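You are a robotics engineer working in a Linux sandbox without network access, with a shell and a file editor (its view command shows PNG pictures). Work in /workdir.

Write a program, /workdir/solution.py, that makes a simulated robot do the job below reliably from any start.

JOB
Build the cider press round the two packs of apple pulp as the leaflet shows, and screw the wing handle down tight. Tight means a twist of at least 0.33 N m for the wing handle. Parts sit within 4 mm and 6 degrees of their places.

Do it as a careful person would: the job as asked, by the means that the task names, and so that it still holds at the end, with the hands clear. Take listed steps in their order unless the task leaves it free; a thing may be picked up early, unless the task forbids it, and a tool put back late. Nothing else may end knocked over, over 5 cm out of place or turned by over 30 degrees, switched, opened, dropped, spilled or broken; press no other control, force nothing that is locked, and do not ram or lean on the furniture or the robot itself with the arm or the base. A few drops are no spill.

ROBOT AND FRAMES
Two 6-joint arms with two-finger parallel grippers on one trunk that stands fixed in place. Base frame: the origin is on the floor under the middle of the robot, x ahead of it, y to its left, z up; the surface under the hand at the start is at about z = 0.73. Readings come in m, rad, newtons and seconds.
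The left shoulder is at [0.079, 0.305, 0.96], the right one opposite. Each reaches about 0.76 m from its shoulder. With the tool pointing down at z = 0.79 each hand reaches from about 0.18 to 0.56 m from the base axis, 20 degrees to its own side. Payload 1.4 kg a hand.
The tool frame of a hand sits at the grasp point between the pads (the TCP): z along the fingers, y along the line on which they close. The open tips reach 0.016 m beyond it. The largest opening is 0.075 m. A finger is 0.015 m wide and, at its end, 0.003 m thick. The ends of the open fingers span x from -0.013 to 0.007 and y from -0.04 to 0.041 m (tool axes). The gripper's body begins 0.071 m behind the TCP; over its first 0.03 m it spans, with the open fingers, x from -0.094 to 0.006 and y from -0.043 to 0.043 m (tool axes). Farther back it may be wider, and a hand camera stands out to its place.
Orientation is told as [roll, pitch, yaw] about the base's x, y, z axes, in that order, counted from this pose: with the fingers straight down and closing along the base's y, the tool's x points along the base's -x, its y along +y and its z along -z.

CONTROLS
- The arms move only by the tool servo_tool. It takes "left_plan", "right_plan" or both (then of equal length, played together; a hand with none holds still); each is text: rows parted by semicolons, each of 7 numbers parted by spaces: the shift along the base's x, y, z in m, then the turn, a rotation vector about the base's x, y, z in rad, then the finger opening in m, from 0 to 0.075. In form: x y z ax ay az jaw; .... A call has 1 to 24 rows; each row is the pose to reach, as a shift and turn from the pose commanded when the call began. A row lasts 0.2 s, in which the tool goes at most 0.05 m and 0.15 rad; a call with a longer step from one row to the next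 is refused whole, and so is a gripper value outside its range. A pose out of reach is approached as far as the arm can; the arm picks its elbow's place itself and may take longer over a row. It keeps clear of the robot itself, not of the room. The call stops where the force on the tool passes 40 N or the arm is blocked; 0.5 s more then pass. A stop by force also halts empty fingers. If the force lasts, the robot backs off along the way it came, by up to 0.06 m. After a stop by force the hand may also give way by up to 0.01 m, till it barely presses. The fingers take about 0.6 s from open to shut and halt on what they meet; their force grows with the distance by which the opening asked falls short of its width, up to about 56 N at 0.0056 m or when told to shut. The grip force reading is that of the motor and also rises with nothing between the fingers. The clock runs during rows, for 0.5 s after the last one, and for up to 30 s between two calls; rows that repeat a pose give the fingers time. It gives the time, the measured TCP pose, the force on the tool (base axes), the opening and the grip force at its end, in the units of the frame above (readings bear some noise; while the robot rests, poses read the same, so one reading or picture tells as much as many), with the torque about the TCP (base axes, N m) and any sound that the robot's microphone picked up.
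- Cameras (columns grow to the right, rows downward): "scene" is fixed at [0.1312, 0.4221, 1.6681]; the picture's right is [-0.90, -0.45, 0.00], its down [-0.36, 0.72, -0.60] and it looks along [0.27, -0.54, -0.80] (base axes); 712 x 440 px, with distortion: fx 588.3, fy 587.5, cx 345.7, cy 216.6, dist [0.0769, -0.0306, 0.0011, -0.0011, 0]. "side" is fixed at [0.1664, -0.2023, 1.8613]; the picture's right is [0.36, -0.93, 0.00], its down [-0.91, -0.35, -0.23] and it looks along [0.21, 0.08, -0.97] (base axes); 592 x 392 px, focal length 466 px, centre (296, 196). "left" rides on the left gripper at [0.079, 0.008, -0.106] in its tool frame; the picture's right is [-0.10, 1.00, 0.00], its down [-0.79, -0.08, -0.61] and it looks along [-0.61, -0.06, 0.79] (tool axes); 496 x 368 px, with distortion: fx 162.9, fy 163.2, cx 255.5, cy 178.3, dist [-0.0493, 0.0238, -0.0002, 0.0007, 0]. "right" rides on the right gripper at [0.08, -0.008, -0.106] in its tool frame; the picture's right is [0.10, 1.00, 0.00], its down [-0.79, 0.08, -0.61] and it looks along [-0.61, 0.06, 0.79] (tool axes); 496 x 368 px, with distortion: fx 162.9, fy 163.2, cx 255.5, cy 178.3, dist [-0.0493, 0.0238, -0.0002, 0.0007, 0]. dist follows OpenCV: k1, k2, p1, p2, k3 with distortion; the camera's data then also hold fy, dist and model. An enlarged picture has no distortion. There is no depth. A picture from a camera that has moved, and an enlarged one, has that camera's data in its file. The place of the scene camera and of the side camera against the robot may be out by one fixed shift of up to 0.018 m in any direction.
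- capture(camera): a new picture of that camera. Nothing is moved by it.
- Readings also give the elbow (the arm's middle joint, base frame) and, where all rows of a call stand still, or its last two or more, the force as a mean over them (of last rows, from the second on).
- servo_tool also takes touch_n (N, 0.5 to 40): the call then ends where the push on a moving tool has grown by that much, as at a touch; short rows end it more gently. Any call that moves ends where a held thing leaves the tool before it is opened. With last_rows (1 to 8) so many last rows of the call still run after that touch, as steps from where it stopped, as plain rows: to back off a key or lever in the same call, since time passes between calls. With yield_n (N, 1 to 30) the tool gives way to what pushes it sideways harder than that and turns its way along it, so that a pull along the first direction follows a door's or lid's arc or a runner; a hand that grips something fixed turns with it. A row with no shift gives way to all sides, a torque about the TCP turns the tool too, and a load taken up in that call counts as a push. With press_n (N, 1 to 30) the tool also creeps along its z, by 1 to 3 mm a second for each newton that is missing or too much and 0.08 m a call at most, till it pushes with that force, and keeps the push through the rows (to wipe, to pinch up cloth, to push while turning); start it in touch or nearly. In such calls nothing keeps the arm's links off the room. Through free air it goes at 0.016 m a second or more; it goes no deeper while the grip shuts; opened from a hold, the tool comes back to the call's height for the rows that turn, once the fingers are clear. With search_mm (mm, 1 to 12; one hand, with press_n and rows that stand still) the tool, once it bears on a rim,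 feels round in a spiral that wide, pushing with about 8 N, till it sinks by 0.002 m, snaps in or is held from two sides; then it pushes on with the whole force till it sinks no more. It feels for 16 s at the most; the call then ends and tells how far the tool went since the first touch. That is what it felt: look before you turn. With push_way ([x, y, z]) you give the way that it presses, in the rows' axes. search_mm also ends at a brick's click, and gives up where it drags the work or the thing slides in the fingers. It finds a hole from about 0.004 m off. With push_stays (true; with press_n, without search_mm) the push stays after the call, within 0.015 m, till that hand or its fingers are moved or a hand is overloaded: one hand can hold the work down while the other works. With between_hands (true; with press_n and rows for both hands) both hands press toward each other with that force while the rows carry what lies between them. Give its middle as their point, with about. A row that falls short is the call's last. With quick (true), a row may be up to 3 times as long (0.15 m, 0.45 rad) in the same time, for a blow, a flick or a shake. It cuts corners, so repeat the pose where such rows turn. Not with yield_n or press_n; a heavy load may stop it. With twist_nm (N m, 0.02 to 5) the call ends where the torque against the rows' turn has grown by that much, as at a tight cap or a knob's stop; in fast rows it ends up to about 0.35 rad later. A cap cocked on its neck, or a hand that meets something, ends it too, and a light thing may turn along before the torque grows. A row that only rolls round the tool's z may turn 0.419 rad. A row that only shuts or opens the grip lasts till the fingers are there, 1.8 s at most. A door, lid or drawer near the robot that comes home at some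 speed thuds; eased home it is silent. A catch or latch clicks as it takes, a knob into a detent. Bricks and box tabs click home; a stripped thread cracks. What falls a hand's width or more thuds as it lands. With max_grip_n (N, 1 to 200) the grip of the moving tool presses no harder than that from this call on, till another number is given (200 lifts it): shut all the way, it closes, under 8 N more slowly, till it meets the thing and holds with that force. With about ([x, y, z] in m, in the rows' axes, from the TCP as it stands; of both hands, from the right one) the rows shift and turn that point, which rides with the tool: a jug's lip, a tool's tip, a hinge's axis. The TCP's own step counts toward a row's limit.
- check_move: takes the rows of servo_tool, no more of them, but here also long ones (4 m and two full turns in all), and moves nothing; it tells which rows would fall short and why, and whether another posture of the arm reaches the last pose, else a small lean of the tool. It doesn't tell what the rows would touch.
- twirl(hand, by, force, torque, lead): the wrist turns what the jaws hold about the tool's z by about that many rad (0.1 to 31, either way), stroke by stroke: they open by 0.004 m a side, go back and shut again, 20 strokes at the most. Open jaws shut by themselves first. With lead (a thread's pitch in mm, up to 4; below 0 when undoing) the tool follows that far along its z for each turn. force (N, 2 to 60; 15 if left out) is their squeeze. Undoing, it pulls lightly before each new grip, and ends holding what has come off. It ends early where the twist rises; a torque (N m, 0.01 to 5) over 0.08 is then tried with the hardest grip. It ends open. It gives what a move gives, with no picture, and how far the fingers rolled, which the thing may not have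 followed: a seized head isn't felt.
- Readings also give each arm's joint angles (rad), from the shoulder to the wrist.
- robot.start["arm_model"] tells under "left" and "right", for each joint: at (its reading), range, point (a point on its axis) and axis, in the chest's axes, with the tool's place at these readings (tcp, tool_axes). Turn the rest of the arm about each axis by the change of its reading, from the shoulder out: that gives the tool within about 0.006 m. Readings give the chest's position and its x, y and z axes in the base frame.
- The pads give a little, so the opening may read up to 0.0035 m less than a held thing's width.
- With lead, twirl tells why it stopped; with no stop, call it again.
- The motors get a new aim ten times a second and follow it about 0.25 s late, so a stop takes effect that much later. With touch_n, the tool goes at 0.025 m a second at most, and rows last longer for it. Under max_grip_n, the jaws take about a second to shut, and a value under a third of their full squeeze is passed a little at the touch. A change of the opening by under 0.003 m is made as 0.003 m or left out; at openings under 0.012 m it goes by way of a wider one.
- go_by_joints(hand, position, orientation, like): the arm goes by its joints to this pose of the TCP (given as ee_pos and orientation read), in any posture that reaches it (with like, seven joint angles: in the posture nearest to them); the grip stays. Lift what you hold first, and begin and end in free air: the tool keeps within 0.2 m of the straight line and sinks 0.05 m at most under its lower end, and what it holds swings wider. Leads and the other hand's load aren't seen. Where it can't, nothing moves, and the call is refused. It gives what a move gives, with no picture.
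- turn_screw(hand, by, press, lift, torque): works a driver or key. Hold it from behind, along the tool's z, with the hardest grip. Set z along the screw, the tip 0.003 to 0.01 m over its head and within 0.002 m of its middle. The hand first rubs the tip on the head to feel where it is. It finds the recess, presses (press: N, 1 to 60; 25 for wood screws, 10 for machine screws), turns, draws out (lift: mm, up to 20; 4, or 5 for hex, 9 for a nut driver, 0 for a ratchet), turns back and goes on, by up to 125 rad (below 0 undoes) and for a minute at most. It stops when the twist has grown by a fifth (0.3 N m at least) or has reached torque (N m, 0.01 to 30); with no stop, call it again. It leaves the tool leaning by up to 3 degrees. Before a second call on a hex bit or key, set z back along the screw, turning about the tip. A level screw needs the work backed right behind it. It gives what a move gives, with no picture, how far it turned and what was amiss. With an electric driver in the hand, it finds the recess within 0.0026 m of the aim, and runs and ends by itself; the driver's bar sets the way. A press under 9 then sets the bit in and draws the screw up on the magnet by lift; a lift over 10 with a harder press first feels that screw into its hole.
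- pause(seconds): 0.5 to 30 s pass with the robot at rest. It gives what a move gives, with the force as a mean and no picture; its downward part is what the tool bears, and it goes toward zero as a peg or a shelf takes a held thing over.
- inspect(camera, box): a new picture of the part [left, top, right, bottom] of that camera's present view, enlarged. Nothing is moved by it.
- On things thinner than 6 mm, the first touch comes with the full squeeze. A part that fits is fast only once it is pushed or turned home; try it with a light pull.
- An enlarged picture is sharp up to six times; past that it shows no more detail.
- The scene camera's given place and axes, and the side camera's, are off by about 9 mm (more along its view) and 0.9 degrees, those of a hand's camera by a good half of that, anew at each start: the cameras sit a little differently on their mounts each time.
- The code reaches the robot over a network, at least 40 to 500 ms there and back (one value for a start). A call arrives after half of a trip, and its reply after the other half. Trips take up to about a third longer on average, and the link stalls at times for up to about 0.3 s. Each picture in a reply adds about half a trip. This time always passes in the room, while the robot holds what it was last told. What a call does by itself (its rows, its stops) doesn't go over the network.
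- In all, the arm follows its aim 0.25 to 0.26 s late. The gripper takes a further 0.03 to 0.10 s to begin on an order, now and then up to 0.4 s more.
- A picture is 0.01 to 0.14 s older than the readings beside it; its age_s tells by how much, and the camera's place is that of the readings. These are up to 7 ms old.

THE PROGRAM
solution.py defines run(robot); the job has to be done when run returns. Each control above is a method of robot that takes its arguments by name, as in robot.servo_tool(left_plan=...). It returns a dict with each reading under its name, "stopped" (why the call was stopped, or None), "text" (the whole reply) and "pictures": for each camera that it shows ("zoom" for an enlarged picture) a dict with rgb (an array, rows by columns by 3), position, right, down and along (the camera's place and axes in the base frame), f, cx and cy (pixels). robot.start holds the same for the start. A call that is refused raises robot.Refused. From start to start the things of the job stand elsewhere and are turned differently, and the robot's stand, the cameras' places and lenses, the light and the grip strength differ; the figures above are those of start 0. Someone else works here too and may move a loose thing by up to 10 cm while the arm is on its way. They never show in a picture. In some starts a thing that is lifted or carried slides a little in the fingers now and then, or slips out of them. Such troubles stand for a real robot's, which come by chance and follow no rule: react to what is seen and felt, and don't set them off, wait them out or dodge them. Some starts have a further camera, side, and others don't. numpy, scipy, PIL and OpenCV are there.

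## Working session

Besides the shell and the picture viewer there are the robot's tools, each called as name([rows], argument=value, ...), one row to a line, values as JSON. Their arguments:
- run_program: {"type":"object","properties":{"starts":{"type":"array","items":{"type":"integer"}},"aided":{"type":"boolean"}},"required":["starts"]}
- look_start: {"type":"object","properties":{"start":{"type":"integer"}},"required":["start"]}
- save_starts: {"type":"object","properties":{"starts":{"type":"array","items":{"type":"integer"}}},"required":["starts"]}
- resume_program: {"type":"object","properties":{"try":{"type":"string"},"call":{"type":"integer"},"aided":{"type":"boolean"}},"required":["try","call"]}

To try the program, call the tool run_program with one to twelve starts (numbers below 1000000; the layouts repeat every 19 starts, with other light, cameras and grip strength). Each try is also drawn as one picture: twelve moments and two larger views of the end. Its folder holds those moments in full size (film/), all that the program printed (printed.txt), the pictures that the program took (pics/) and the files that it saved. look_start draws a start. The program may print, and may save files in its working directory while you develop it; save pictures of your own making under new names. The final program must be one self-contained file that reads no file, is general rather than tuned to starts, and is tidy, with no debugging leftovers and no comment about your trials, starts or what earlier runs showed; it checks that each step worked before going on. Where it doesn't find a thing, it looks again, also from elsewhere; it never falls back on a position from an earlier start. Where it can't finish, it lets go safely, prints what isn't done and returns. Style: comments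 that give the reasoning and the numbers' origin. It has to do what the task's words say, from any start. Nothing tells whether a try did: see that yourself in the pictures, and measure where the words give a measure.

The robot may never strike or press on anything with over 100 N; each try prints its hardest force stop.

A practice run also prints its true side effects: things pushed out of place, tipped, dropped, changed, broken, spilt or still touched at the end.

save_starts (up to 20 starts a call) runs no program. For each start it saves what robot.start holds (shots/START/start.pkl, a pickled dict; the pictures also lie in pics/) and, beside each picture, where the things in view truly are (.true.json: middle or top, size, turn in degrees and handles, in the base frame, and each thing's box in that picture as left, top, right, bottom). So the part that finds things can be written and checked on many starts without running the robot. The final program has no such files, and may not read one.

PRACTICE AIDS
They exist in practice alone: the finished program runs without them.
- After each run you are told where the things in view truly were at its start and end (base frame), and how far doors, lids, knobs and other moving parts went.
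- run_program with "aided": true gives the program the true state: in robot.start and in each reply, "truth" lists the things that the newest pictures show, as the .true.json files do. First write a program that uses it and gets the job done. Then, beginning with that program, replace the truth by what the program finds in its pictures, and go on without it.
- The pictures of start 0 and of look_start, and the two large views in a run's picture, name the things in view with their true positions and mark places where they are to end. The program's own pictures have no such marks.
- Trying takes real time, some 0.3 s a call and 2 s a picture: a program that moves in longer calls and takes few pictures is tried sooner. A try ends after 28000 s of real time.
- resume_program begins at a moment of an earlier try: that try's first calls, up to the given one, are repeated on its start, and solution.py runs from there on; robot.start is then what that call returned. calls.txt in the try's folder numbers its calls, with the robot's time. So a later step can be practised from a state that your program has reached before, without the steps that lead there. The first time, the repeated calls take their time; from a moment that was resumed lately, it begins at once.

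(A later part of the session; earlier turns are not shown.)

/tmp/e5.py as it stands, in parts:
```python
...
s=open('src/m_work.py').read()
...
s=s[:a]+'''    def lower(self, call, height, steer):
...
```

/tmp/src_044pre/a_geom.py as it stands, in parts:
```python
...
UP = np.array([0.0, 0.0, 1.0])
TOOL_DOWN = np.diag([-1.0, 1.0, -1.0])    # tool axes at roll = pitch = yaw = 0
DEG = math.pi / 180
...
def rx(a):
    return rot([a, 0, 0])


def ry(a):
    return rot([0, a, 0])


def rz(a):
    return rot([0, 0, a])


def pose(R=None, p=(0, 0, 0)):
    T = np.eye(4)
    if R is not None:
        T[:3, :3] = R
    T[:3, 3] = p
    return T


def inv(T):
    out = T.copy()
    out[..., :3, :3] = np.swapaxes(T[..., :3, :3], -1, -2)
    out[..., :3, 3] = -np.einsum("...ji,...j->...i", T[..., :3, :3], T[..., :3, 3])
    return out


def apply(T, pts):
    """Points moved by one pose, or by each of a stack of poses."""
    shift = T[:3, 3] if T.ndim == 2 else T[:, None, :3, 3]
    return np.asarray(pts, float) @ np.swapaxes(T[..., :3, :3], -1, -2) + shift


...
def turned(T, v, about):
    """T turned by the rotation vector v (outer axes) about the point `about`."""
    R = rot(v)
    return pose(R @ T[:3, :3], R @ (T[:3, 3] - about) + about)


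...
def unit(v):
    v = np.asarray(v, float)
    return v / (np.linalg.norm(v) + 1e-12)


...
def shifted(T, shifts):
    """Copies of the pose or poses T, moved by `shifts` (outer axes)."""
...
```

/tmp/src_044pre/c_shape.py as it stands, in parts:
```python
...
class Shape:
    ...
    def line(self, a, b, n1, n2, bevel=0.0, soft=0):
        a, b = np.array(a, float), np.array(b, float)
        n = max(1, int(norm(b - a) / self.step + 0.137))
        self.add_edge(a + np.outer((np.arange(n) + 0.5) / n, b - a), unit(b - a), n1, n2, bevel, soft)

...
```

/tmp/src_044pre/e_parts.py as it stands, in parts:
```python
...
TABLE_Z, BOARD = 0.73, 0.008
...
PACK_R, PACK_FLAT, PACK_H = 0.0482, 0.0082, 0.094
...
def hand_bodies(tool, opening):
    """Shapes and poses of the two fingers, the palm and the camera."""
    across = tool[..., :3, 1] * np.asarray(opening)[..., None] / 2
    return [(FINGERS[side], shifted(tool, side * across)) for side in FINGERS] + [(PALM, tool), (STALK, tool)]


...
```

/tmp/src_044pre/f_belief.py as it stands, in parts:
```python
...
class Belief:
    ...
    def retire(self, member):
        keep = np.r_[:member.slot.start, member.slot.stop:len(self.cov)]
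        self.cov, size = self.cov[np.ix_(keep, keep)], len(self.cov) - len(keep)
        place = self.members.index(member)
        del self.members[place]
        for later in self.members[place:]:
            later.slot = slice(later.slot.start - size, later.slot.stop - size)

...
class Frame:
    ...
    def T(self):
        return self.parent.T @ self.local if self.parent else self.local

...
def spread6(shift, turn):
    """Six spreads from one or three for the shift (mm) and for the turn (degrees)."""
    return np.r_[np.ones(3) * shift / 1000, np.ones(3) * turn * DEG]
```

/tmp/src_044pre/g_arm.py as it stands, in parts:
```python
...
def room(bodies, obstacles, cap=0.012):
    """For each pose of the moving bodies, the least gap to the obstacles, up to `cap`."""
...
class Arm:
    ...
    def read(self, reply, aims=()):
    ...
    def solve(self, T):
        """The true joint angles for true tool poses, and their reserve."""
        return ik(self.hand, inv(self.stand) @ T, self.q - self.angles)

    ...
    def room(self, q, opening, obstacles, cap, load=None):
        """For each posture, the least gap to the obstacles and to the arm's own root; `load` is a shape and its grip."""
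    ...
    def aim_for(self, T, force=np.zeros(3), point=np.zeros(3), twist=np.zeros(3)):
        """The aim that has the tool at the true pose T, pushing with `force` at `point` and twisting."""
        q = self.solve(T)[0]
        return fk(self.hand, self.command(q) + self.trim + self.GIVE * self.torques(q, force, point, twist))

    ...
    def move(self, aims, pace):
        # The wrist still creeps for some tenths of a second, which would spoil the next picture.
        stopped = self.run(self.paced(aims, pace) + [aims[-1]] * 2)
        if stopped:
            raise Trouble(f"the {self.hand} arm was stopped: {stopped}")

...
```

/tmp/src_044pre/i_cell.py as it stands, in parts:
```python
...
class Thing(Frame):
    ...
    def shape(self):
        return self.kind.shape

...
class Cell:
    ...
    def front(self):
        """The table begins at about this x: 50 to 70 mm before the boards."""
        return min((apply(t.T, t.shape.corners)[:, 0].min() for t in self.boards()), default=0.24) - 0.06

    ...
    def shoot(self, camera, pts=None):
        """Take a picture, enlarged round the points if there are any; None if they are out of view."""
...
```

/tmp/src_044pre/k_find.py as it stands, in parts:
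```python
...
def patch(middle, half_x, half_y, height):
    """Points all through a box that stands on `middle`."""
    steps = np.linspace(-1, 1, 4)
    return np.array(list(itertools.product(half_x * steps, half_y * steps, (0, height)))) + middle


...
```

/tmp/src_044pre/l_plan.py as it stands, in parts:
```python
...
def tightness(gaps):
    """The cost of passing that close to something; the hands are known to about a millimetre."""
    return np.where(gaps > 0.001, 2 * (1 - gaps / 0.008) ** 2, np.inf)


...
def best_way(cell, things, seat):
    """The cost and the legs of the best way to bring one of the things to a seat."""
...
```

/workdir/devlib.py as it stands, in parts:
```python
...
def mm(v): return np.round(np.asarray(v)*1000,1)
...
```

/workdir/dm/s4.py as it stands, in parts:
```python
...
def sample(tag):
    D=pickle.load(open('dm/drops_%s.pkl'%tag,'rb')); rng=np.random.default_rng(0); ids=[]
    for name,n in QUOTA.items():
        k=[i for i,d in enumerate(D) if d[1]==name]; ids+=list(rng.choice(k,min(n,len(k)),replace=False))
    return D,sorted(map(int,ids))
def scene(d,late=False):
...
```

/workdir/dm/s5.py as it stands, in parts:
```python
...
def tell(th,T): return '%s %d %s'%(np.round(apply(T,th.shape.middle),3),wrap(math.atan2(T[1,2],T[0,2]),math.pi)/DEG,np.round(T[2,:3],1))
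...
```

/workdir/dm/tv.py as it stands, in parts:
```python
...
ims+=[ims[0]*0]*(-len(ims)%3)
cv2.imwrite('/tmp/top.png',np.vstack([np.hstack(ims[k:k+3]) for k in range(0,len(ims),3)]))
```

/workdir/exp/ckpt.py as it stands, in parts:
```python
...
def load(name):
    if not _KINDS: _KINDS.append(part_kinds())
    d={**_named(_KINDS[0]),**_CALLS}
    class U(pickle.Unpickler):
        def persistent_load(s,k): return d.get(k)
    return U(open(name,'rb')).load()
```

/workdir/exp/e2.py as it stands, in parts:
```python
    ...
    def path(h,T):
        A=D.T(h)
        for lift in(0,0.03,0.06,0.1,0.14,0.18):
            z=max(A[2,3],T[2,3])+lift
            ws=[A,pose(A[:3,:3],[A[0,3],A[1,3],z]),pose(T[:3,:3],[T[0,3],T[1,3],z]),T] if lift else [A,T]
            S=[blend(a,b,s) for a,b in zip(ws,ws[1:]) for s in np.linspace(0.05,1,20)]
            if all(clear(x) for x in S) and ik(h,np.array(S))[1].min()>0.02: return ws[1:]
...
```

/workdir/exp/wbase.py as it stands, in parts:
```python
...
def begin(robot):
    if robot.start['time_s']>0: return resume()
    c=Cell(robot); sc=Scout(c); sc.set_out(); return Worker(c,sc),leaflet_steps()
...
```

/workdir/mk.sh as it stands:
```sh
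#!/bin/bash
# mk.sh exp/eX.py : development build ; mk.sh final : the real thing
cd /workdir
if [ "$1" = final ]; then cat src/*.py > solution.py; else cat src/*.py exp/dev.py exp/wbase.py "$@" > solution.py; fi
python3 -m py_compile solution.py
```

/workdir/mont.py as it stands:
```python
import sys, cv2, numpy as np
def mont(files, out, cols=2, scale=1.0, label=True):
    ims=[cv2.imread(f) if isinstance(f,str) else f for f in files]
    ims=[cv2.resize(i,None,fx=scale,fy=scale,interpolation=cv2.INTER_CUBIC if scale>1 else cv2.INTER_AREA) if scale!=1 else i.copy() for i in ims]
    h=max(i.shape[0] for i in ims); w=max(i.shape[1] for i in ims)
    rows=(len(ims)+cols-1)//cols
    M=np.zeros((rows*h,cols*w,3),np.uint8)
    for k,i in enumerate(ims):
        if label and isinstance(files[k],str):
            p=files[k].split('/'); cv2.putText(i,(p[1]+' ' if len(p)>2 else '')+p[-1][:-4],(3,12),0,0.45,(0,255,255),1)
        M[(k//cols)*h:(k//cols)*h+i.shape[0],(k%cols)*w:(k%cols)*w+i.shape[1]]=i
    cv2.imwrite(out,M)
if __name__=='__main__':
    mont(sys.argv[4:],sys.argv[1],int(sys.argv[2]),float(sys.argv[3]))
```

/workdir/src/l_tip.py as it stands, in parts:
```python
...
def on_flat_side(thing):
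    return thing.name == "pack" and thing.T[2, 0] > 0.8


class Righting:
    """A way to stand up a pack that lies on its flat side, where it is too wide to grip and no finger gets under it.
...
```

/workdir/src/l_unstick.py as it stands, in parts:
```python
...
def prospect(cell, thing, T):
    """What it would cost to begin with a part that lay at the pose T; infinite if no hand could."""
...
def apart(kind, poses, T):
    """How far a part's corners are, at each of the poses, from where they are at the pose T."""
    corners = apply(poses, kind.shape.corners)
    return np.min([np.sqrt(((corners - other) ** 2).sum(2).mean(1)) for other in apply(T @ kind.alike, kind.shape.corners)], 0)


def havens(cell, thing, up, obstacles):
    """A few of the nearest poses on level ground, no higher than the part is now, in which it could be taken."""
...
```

```bash
cd /workdir && W=190 ./lg 043_start80 'PLAN|CHECK' | sed -n 1,14p; cat > exp/t11.py <<'EOF'
class Tip2:
    DOUBT=spread6(6,4)
    def __init__(s,pack,end,slide=0.02):
        flat_down=pack.T[2,0]>0
        s.spot=np.array([PACK_FLAT+(0.030 if flat_down else 0.008),0,PACK_H-end])
        h=pack.T[:3,2]*(1 if end else -1); s.heading=unit(h*[1,1,0]); axis=np.cross(UP,s.heading)
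        s.pivot=apply(pack.T,[PACK_FLAT if flat_down else PACK_R,0,abs(end-0.003)])
        A=np.r_[0,0,np.arange(3,31,3),np.arange(36,91,6)]; F=np.r_[0,0.004+slide*np.minimum(A[1:]/30,1)]
        s.poses=np.array([shifted(turned(pack.T,a*DEG*axis,s.pivot),f*s.heading) for a,f in zip(A,F)]); s.end=s.poses[-1]; s.A=A; s.F=F
    by=Righting.by
    def give(s):
        arm,tip,tools=s.arm,s.tip,s.tools[1:-1]; E=pose(np.c_[s.heading,np.cross(UP,s.heading),UP],s.pivot)
        for k,(tool,a,f) in enumerate(zip(tools,s.A,s.F)):
            spot=apply(tool,tip); inward=unit(s.pivot+f*s.heading-spot); along=np.cross(inward,E[:3,1])
            force=PRESS*inward+(a>0)*1.1*math.cos(a*DEG)**2*along*np.sign(along@(UP+s.heading))
            arm.move([arm.aim_for(tool,force,tip)],0.006)
            log('TIP',a,'want',mm(apply(inv(E),spot)),'miss',mm((apply(arm.T,tip)-spot)@E[:3,:3]))
            if k in (1,4,8,12,16): CELL.belief.retire(CELL.shoot(CELL.cameras['scene'],patch(s.pivot-0.02*s.heading,0.09,0.09,0.1)))
        arm.line(s.tools[-1],0.008)
PRESS=1.3
def best_tip(cell,pack):
    obstacles,choices=cell.obstacles(skip=[pack]),[]
    for end in (0,PACK_H):
        way=Tip2(pack,end); g=room([(pack.shape,shifted(way.poses,0.004*UP))],obstacles,0.002).min(); log('TIP end',end,'room',mm(g),np.round(way.heading,2))
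        if g<-0.003: continue
        for arm,lean,aside,roll in itertools.product(cell.arms.values(),(0,12,25,40),(0,-15,15,-30,30),range(0,360,15)):
            R=rz(math.atan2(way.heading[1],way.heading[0]))@ry(-lean*DEG)@rx(aside*DEG)@rz(roll*DEG)@TOOL_DOWN
            tools=(push:=way.by(arm,R)).tools
            q,reserve=arm.solve(np.vstack([tools,shifted(tools[:1],0.03*UP)]))
            if reserve.min()>0.1 and room(hand_bodies(tools[1:2],np.zeros(1)),[(pack.shape,pack.T)],0.002)[0]>-0.002:
                cost=tightness(arm.room(q[::2],0,obstacles,0.008).min())+2*max(0,1-reserve.min()/0.5)**2
                choices.append((cost+(abs(aside)+abs(lean-25))/150,push))
    return min(choices,key=lambda c:c[0],default=(np.inf,None))
def main(robot,s):
    global CELL
    w,steps=begin(robot); c=CELL=w.cell
    pack=[t for t in c.things if t.name=='pack' and abs(t.T[2,0])>0.8][0]
    cost,push=best_tip(c,pack); print(cost)
    pack=w.push(pack,push); print('up',np.round(pack.T[2,:3],2))
EOF
cat > /tmp/q9.py <<'EOF'
from devlib import *
import glob
log=print
exec(open('exp/t11.py').read())
for p in sorted(glob.glob('runs/043_start80/ck*.pkl'),key=lambda p:int(p.split('ck')[1][:-4]))[:2]+['runs/043_start83/ck56.pkl','runs/043_start76/ck57.pkl']:
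    w,steps=load(p); c=w.cell
    for t in c.things:
        if t.name=='pack' and abs(t.T[2,0])>0.8: print(p,np.round(t.middle,3),np.round(t.T[2,:3],2),best_tip(c,t)[0])
EOF
python3 /tmp/q9.py
```

```text
 55 CHECKPOINT
 55 PLAN pack 0 left w40 z84: [0.38 0.4 ] e82 o22 d0 c0.0 > [0.45 0.18] e82 o22 d1 c1.3 REST  15s
 87 PLAN pack 0 left w37 z84: [0.44 0.15] e37 o22 d0 c0.1 > [0.56 0.06] e37 o22 d1 c0.2 SEAT  3s
128 CHECKPOINT
128 PLAN none pack [(array([0.295, 0.298, 0.749]), array([ 1., -0.,  0.]))]
128 PLAN righting left skew -29.22 run -0.2 False [-0.05 -0.25 -0.97]
150 PLAN none pack [(array([0.312, 0.265, 0.748]), array([1.  , 0.02, 0.01]))]
150 PLAN righting left skew -4.21 run 1.6 False [ 0.  0. -1.]
173 PLAN none pack [(array([0.315, 0.263, 0.749]), array([1., 0., 0.]))]
173 PLAN righting left skew -2.37 run 0.7 True [ 0.  0. -1.]
201 PLAN pack 180 left w40 z83: [0.37 0.27] e53 o22 d0 c0.0 > [ 0.36 -0.08] e52 o22 d1 c1.3 REST  16s
235 PLAN pack 180 right w37 z84: [ 0.34 -0.07] e38 o22 d0 c0.1 > [0.51 0.  ] e37 o12 d5 c1.1 SEAT  2s
274 CHECKPOINT
274 PLAN stave -67 right w11 z106: [0.47 0.29] e7 o22 d0 c0.3 > [ 0.56 -0.02] e7 o22 d1 c0.3 SEAT  2s
TIP end 0 room -7.5 [ 0.89 -0.45 -0.  ]
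TIP end 0.094 room 0.5 [-0.89  0.45  0.  ]
runs/043_start80/ck55.pkl [0.294 0.298 0.75 ] [ 1.   -0.    0.01] 0.06398057284402231
TIP end 0 room -7.7 [ 0.89 -0.45 -0.  ]
TIP end 0.094 room 0.4 [-0.89  0.45  0.  ]
runs/043_start80/ck128.pkl [0.295 0.298 0.749] [ 1. -0.  0.] 0.06349420188925609
TIP end 0 room -6.0 [ 0.46  0.89 -0.  ]
TIP end 0.094 room 1.9 [-0.46 -0.89  0.  ]
runs/043_start83/ck56.pkl [0.274 0.329 0.751] [-0.99  0.16  0.  ] 0.11252448989485811
TIP end 0 room -6.5 [ 0.74  0.67 -0.  ]
TIP end 0.094 room 1.1 [-0.74 -0.67  0.  ]
runs/043_start76/ck57.pkl [ 0.307 -0.08   0.75 ] [-1.  0.  0.] 0.0024502571641047445
TIP end 0 room -5.0 [ 0.63  0.78 -0.  ]
TIP end 0.094 room 2.0 [-0.63 -0.78  0.  ]
runs/043_start76/ck57.pkl [0.312 0.133 0.751] [-0.97  0.25  0.  ] 0.0
```

```bash
cd /workdir && cat > /tmp/q9.py <<'EOF'
from devlib import *
import glob
log=print
exec(open('exp/t11.py').read())
for p in ['runs/043_start80/ck128.pkl','runs/043_start82/ck115.pkl']+sorted(glob.glob('runs/03[2-9]_start[13][87]/ck*.pkl'),key=lambda p:int(p.split('ck')[1][:-4]))[:2]:
    try: w,steps=load(p)[:2]; c=w.cell
    except Exception as e: print(p,e); continue
    for t in c.things:
        if t.name=='pack' and abs(t.T[2,0])>0.8: print(p,'front',c.front(),np.round(t.middle,3),np.round(t.T[2,:3],2),best_tip(c,t)[0])
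EOF
python3 /tmp/q9.py
```

```text
TIP end 0 room -7.7 [ 0.89 -0.45 -0.  ]
TIP end 0.094 room 0.4 [-0.89  0.45  0.  ]
runs/043_start80/ck128.pkl front 0.2845683053188314 [0.295 0.298 0.749] [ 1. -0.  0.] 0.06349420188925609
TIP end 0 room 0.9 [-0.44 -0.9  -0.  ]
TIP end 0.094 room -4.2 [0.44 0.9  0.  ]
runs/043_start82/ck115.pkl front 0.2839940806165256 [0.346 0.257 0.75 ] [-1.   -0.01  0.  ] 0.009850671874092656
TIP end 0 room 0.8 [0.04 1.   0.  ]
TIP end 0.094 room -4.0 [-0.04 -1.   -0.  ]
runs/032_start18/ck52.pkl front 0.26908924868013845 [0.383 0.559 0.75 ] [ 1.  0. -0.] 0.1
```

```bash
cd /workdir && sed -i 's/^    w,steps=begin(robot); c=CELL=w.cell$/    w,steps=begin(robot); c=CELL=w.cell; checkpoint(w,steps)/' exp/t11.py && ./mk.sh exp/t11.py
```

```text
(no output)
```

run_program(starts=[18])

```text
start 18: the program ran to its end; ended at 203 s after 107 calls; force stops 0; side effects: none; picture: runs/046_start18/film.png
truly, at the start (base frame, m): press pan middle [0.529, 0.067, 0.838], turned -89.0 degrees; oak stave middle [0.606, 0.441, 0.796], turned -85.0 degrees; oak stave middle [0.614, 0.351, 0.796], turned -85.0 degrees; oak stave middle [0.552, 0.436, 0.796], turned -85.0 degrees; oak stave middle [0.559, 0.346, 0.796], turned -85.0 degrees; oak stave middle [0.497, 0.431, 0.796], turned -85.0 degrees; oak stave middle [0.505, 0.341, 0.796], turned -85.0 degrees; oak stave middle [0.442, 0.426, 0.796], turned -85.0 degrees; oak stave middle [0.45, 0.337, 0.796], turned -85.0 degrees; pack of apple pulp middle [0.39, 0.553, 0.75], turned 177.0 degrees; half round plate middle [0.459, -0.146, 0.757], turned -90.0 degrees; pack of apple pulp middle [0.37, 0.305, 0.786], turned 45.0 degrees; half round plate middle [0.371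, -0.169, 0.757], turned -12.0 degrees; basket hoop middle [0.583, -0.157, 0.759], turned 2.0 degrees; bridge block middle [0.589, -0.285, 0.751], turned -90.0 degrees; thrust collar middle [0.455, -0.257, 0.746], turned 68.0 degrees
truly, at the end (base frame, m): press pan middle [0.529, 0.067, 0.838], turned -89.0 degrees; oak stave middle [0.606, 0.441, 0.796], turned -85.0 degrees; oak stave middle [0.614, 0.351, 0.796], turned -85.0 degrees; oak stave middle [0.552, 0.436, 0.796], turned -85.0 degrees; oak stave middle [0.559, 0.346, 0.796], turned -85.0 degrees; oak stave middle [0.497, 0.431, 0.796], turned -85.0 degrees; oak stave middle [0.505, 0.341, 0.796], turned -85.0 degrees; oak stave middle [0.442, 0.426, 0.796], turned -85.0 degrees; oak stave middle [0.45, 0.337, 0.796], turned -85.0 degrees; pack of apple pulp middle [0.391, 0.567, 0.75], turned 176.0 degrees; half round plate middle [0.459, -0.146, 0.757], turned -90.0 degrees; pack of apple pulp middle [0.37, 0.305, 0.786], turned 45.0 degrees; half round plate middle [0.371, -0.169, 0.757], turned -12.0 degrees; basket hoop middle [0.583, -0.157, 0.759], turned 2.0 degrees; bridge block middle [0.589, -0.285, 0.751], turned -90.0 degrees; thrust collar middle [0.455, -0.257, 0.746], turned 68.0 degrees
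0.1
up [ 1. -0.  0.]
```

```bash
cd /workdir && W=120 ./lg 046_start18 'TIP|TROUBLE' | head -20; ls runs/046_start18/pics | tail -45 | tr '\n' ' ' | sed 's/[0-9a-z_]*.json//g'
```

```text
 52 TIP end 0 room -4.0 [-0.04 -1.   -0.  ]
 52 TIP end 0.094 room 1.1 [0.04 1.   0.  ]
 52 PLAN push TROUBLE Tip2 left pack [0.383 0.559 0.75 ] [ 1.   -0.    0.01] tool [ 0.27  0.4  -0.88] by [  6.1 156.3  8
 58 TIP 0 want [-91.2  -0.1  29.4] miss [ 0.6 -0.   0.4]
 59 TIP 0 want [-87.2  -0.1  29.4] miss [-0.9 -0.3  0.7]
 61 TIP 3 want [-83.5  -0.1  34.1] miss [ 3.4 -1.1 -0.1]
 62 TIP 6 want [-79.6  -0.1  38.8] miss [ 2.6 -0.1 -1.8]
 63 TIP 9 want [-75.5  -0.1  43.3] miss [ 8.3 -2.6  2. ]
 65 TIP 12 want [-71.1  -0.1  47.7] miss [ 8.4 -1.1  1.4]
 66 TIP 15 want [-66.5  -0.1  52. ] miss [ 9.6 -1.   1.5]
 67 TIP 18 want [-61.7  -0.1  56.1] miss [ 9.   0.1 -0.1]
 68 TIP 21 want [-56.6  -0.1  60.1] miss [ 8.5  0.2 -0.2]
 70 TIP 24 want [-51.4  -0.1  63.9] miss [ 7.5  1.2 -0.7]
 71 TIP 27 want [-45.9  -0.1  67.6] miss [ 6.6  1.2 -1.2]
 72 TIP 30 want [-40.3  -0.1  71.1] miss [ 7.2  1.9 -1.3]
 73 TIP 36 want [-32.5  -0.1  77.4] miss [ 6.1  2.9 -1.9]
 75 TIP 42 want [-24.1  -0.1  82.9] miss [ 4.5  1.8 -0.6]
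 76 TIP 48 want [-15.2  -0.1  87.4] miss [ 1.7  3.1 -1.6]
 77 TIP 54 want [-5.8 -0.1 91.1] miss [ 0.2  3.6 -4. ]
 78 TIP 60 want [ 3.9 -0.1 93.7] miss [-1.   3.8 -5.1]
058_zoom.png  060_zoom.png  061_zoom.png  068_zoom.png  073_zoom.png  078_zoom.png  084_zoom.png  090_zoom.png  095_zoom.png  105_zoom.png  106_zoom.png  107_zoom.png  108_zoom.png  109_zoom.png  110_zoom.png  111_zoom.png  118_zoom.png  119_zoom.png  120_zoom.png  122_zoom.png  125_zoom.png  126_zoom.png  128_zoom.png 
```

```bash
cd /workdir && export OMP_NUM_THREADS=1 && cat > /tmp/q9.py <<'EOF'
import sys; sys.path.insert(0,'/workdir/dm')
from model import *
import s4
from s5 import tell
D,_=s4.sample('new')
for i in map(int,sys.argv[1:]):
    c,th,seat=s4.scene(D[i],True) or s4.scene(D[i]); trace,_=pickle.load(open('dm/trace_%d.pkl'%i,'rb')); th.local=trace[-1]
    up=th.T[2,:3]; up=np.sign(up)*(np.abs(up)==np.abs(up).max()); t=time.time()
    print(i,'now',tell(th,th.T),'prospect',prospect(c,th,th.T),'front',round(c.front(),3))
    H=havens(c,th,up,c.obstacles(skip=[th])); print(' havens %.0fs'%(time.time()-t))
    T0=th.T
    for T in H[:4]:
        th.local=T; p=prospect(c,th,T); t=time.time(); r=best_way(c,[th],seat)[0] if not on_flat_side(th) else p
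        print('   ',tell(th,T),'apart %.0f'%(1000*apart(th.kind,T[None],T0)[0]),'prospect %.1f way %.1f %.0fs'%(p,r,time.time()-t),flush=True)
EOF
python3 /tmp/q9.py 613 933 262 > /tmp/o1 & python3 /tmp/q9.py 1046 894 1566 > /tmp/o2; wait; cat /tmp/o1 /tmp/o2
```

```text
613 now [0.316 0.282 0.749] 0 [-1.  -0.1 -0. ] prospect inf front 0.243
 havens 8s
    [0.318 0.278 0.75 ] 0 [-1.  0.  0.] apart 8 prospect 1.8 way inf 16s
    [0.348 0.278 0.75 ] 0 [-1.  0.  0.] apart 32 prospect 1.7 way inf 16s
    [0.318 0.248 0.75 ] 0 [-1.  0.  0.] apart 35 prospect 2.1 way inf 16s
    [0.288 0.488 0.75 ] 89 [-1.  0.  0.] apart 228 prospect 1.3 way 7.9 14s
933 now [0.342 0.192 0.75 ] -3 [1. 0. 0.] prospect inf front 0.284
 havens 3s
262 now [0.416 0.039 0.749] 24 [-1.  -0.1  0. ] prospect inf front 0.279
 havens 5s
    [0.414 0.036 0.75 ] 29 [-1.  0.  0.] apart 10 prospect 1.2 way 7.9 33s
    [0.444 0.036 0.75 ] 29 [-1.  0.  0.] apart 30 prospect 1.3 way 7.8 16s
    [0.384 0.036 0.75 ] 29 [-1.  0.  0.] apart 33 prospect 1.2 way inf 16s
    [0.414 0.006 0.75 ] 29 [-1.  0.  0.] apart 35 prospect 1.2 way 7.8 25s
1046 now [ 0.649 -0.076  0.75 ] 83 [-1.   0.1  0. ] prospect 0.511342152638116 front 0.267
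 havens 5s
    [ 0.642 -0.078  0.75 ] 89 [-1.  0.  0.] apart 13 prospect 1.2 way inf 19s
    [ 0.657 -0.108  0.75 ] 89 [-1.  0.  0.] apart 35 prospect 1.2 way inf 19s
    [ 0.612 -0.078  0.75 ] 89 [-1.  0.  0.] apart 38 prospect 1.2 way inf 19s
    [ 0.612 -0.078  0.75 ] -60 [-1.  0.  0.] apart 56 prospect 1.2 way inf 18s
894 now [0.344 0.195 0.75 ] 84 [1. 0. 0.] prospect inf front 0.284
 havens 3s
1566 now [0.387 0.136 0.749] 27 [-1.  -0.1 -0. ] prospect inf front 0.271
 havens 11s
    [0.391 0.15  0.75 ] 29 [-1.  0.  0.] apart 17 prospect 1.2 way inf 16s
    [0.361 0.135 0.75 ] 29 [-1.  0.  0.] apart 27 prospect 1.2 way inf 15s
    [0.361 0.15  0.75 ] 0 [-1.  0.  0.] apart 44 prospect 1.3 way 8.9 18s
    [0.346 0.12  0.75 ] -30 [-1.  0.  0.] apart 78 prospect 1.2 way 8.2 19s
```

```bash
cd /workdir && export OMP_NUM_THREADS=1 && cat > /tmp/q9.py <<'EOF'
import sys; sys.path.insert(0,'/workdir/dm')
from model import *
import s4,glob
D,ids=s4.sample('new')
R={int(l.split()[0]):('hard' if 'FAIL' in l else 'floor' if 'FLOOR' in l else 'ok') for f in ('dm/r_new0.txt','dm/r_new1.txt') for l in open(f) if '|' in l}
for f in glob.glob('dm/sh_*.txt'):
    for l in open(f):
        if '|' in l and ('FAIL' in l or 'FLOOR' in l): R[int(l.split()[0])]='lost'
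ims=[]
for name in ('stave','pack'):
    S=1500; im=np.full((750,780,3),255,np.uint8); px=lambda p:(int((0.38-p[1])*S),int((0.2-p[0])*S))
    cv2.circle(im,px([0,0]),int(.107*S),(0,0,0),1)
    for i in ids:
        p,n,T,F=D[i]
        if n!=name: continue
        c,th,seat=s4.scene(D[i]); o=c.pan.T[:3,3]; a=apply(T,th.shape.middle)-o; b=th.middle-o
        col={'ok':(170,170,170),'hard':(0,170,0),'lost':(0,0,255),'floor':(255,0,0)}[R[i]]
        cv2.circle(im,px(a),3,col,-1)
        if R[i]!='ok':
            cv2.line(im,px(a),px(b),col,1)
            if R[i]!='hard': cv2.putText(im,'%d'%((apply(T,th.shape.points)[:,2].min()-TABLE_Z)*1000),px(a),0,.4,col)
    ims.append(im)
cv2.imwrite('/tmp/top.png',np.hstack(ims))
EOF
python3 /tmp/q9.py
```

```text
(no output)
```

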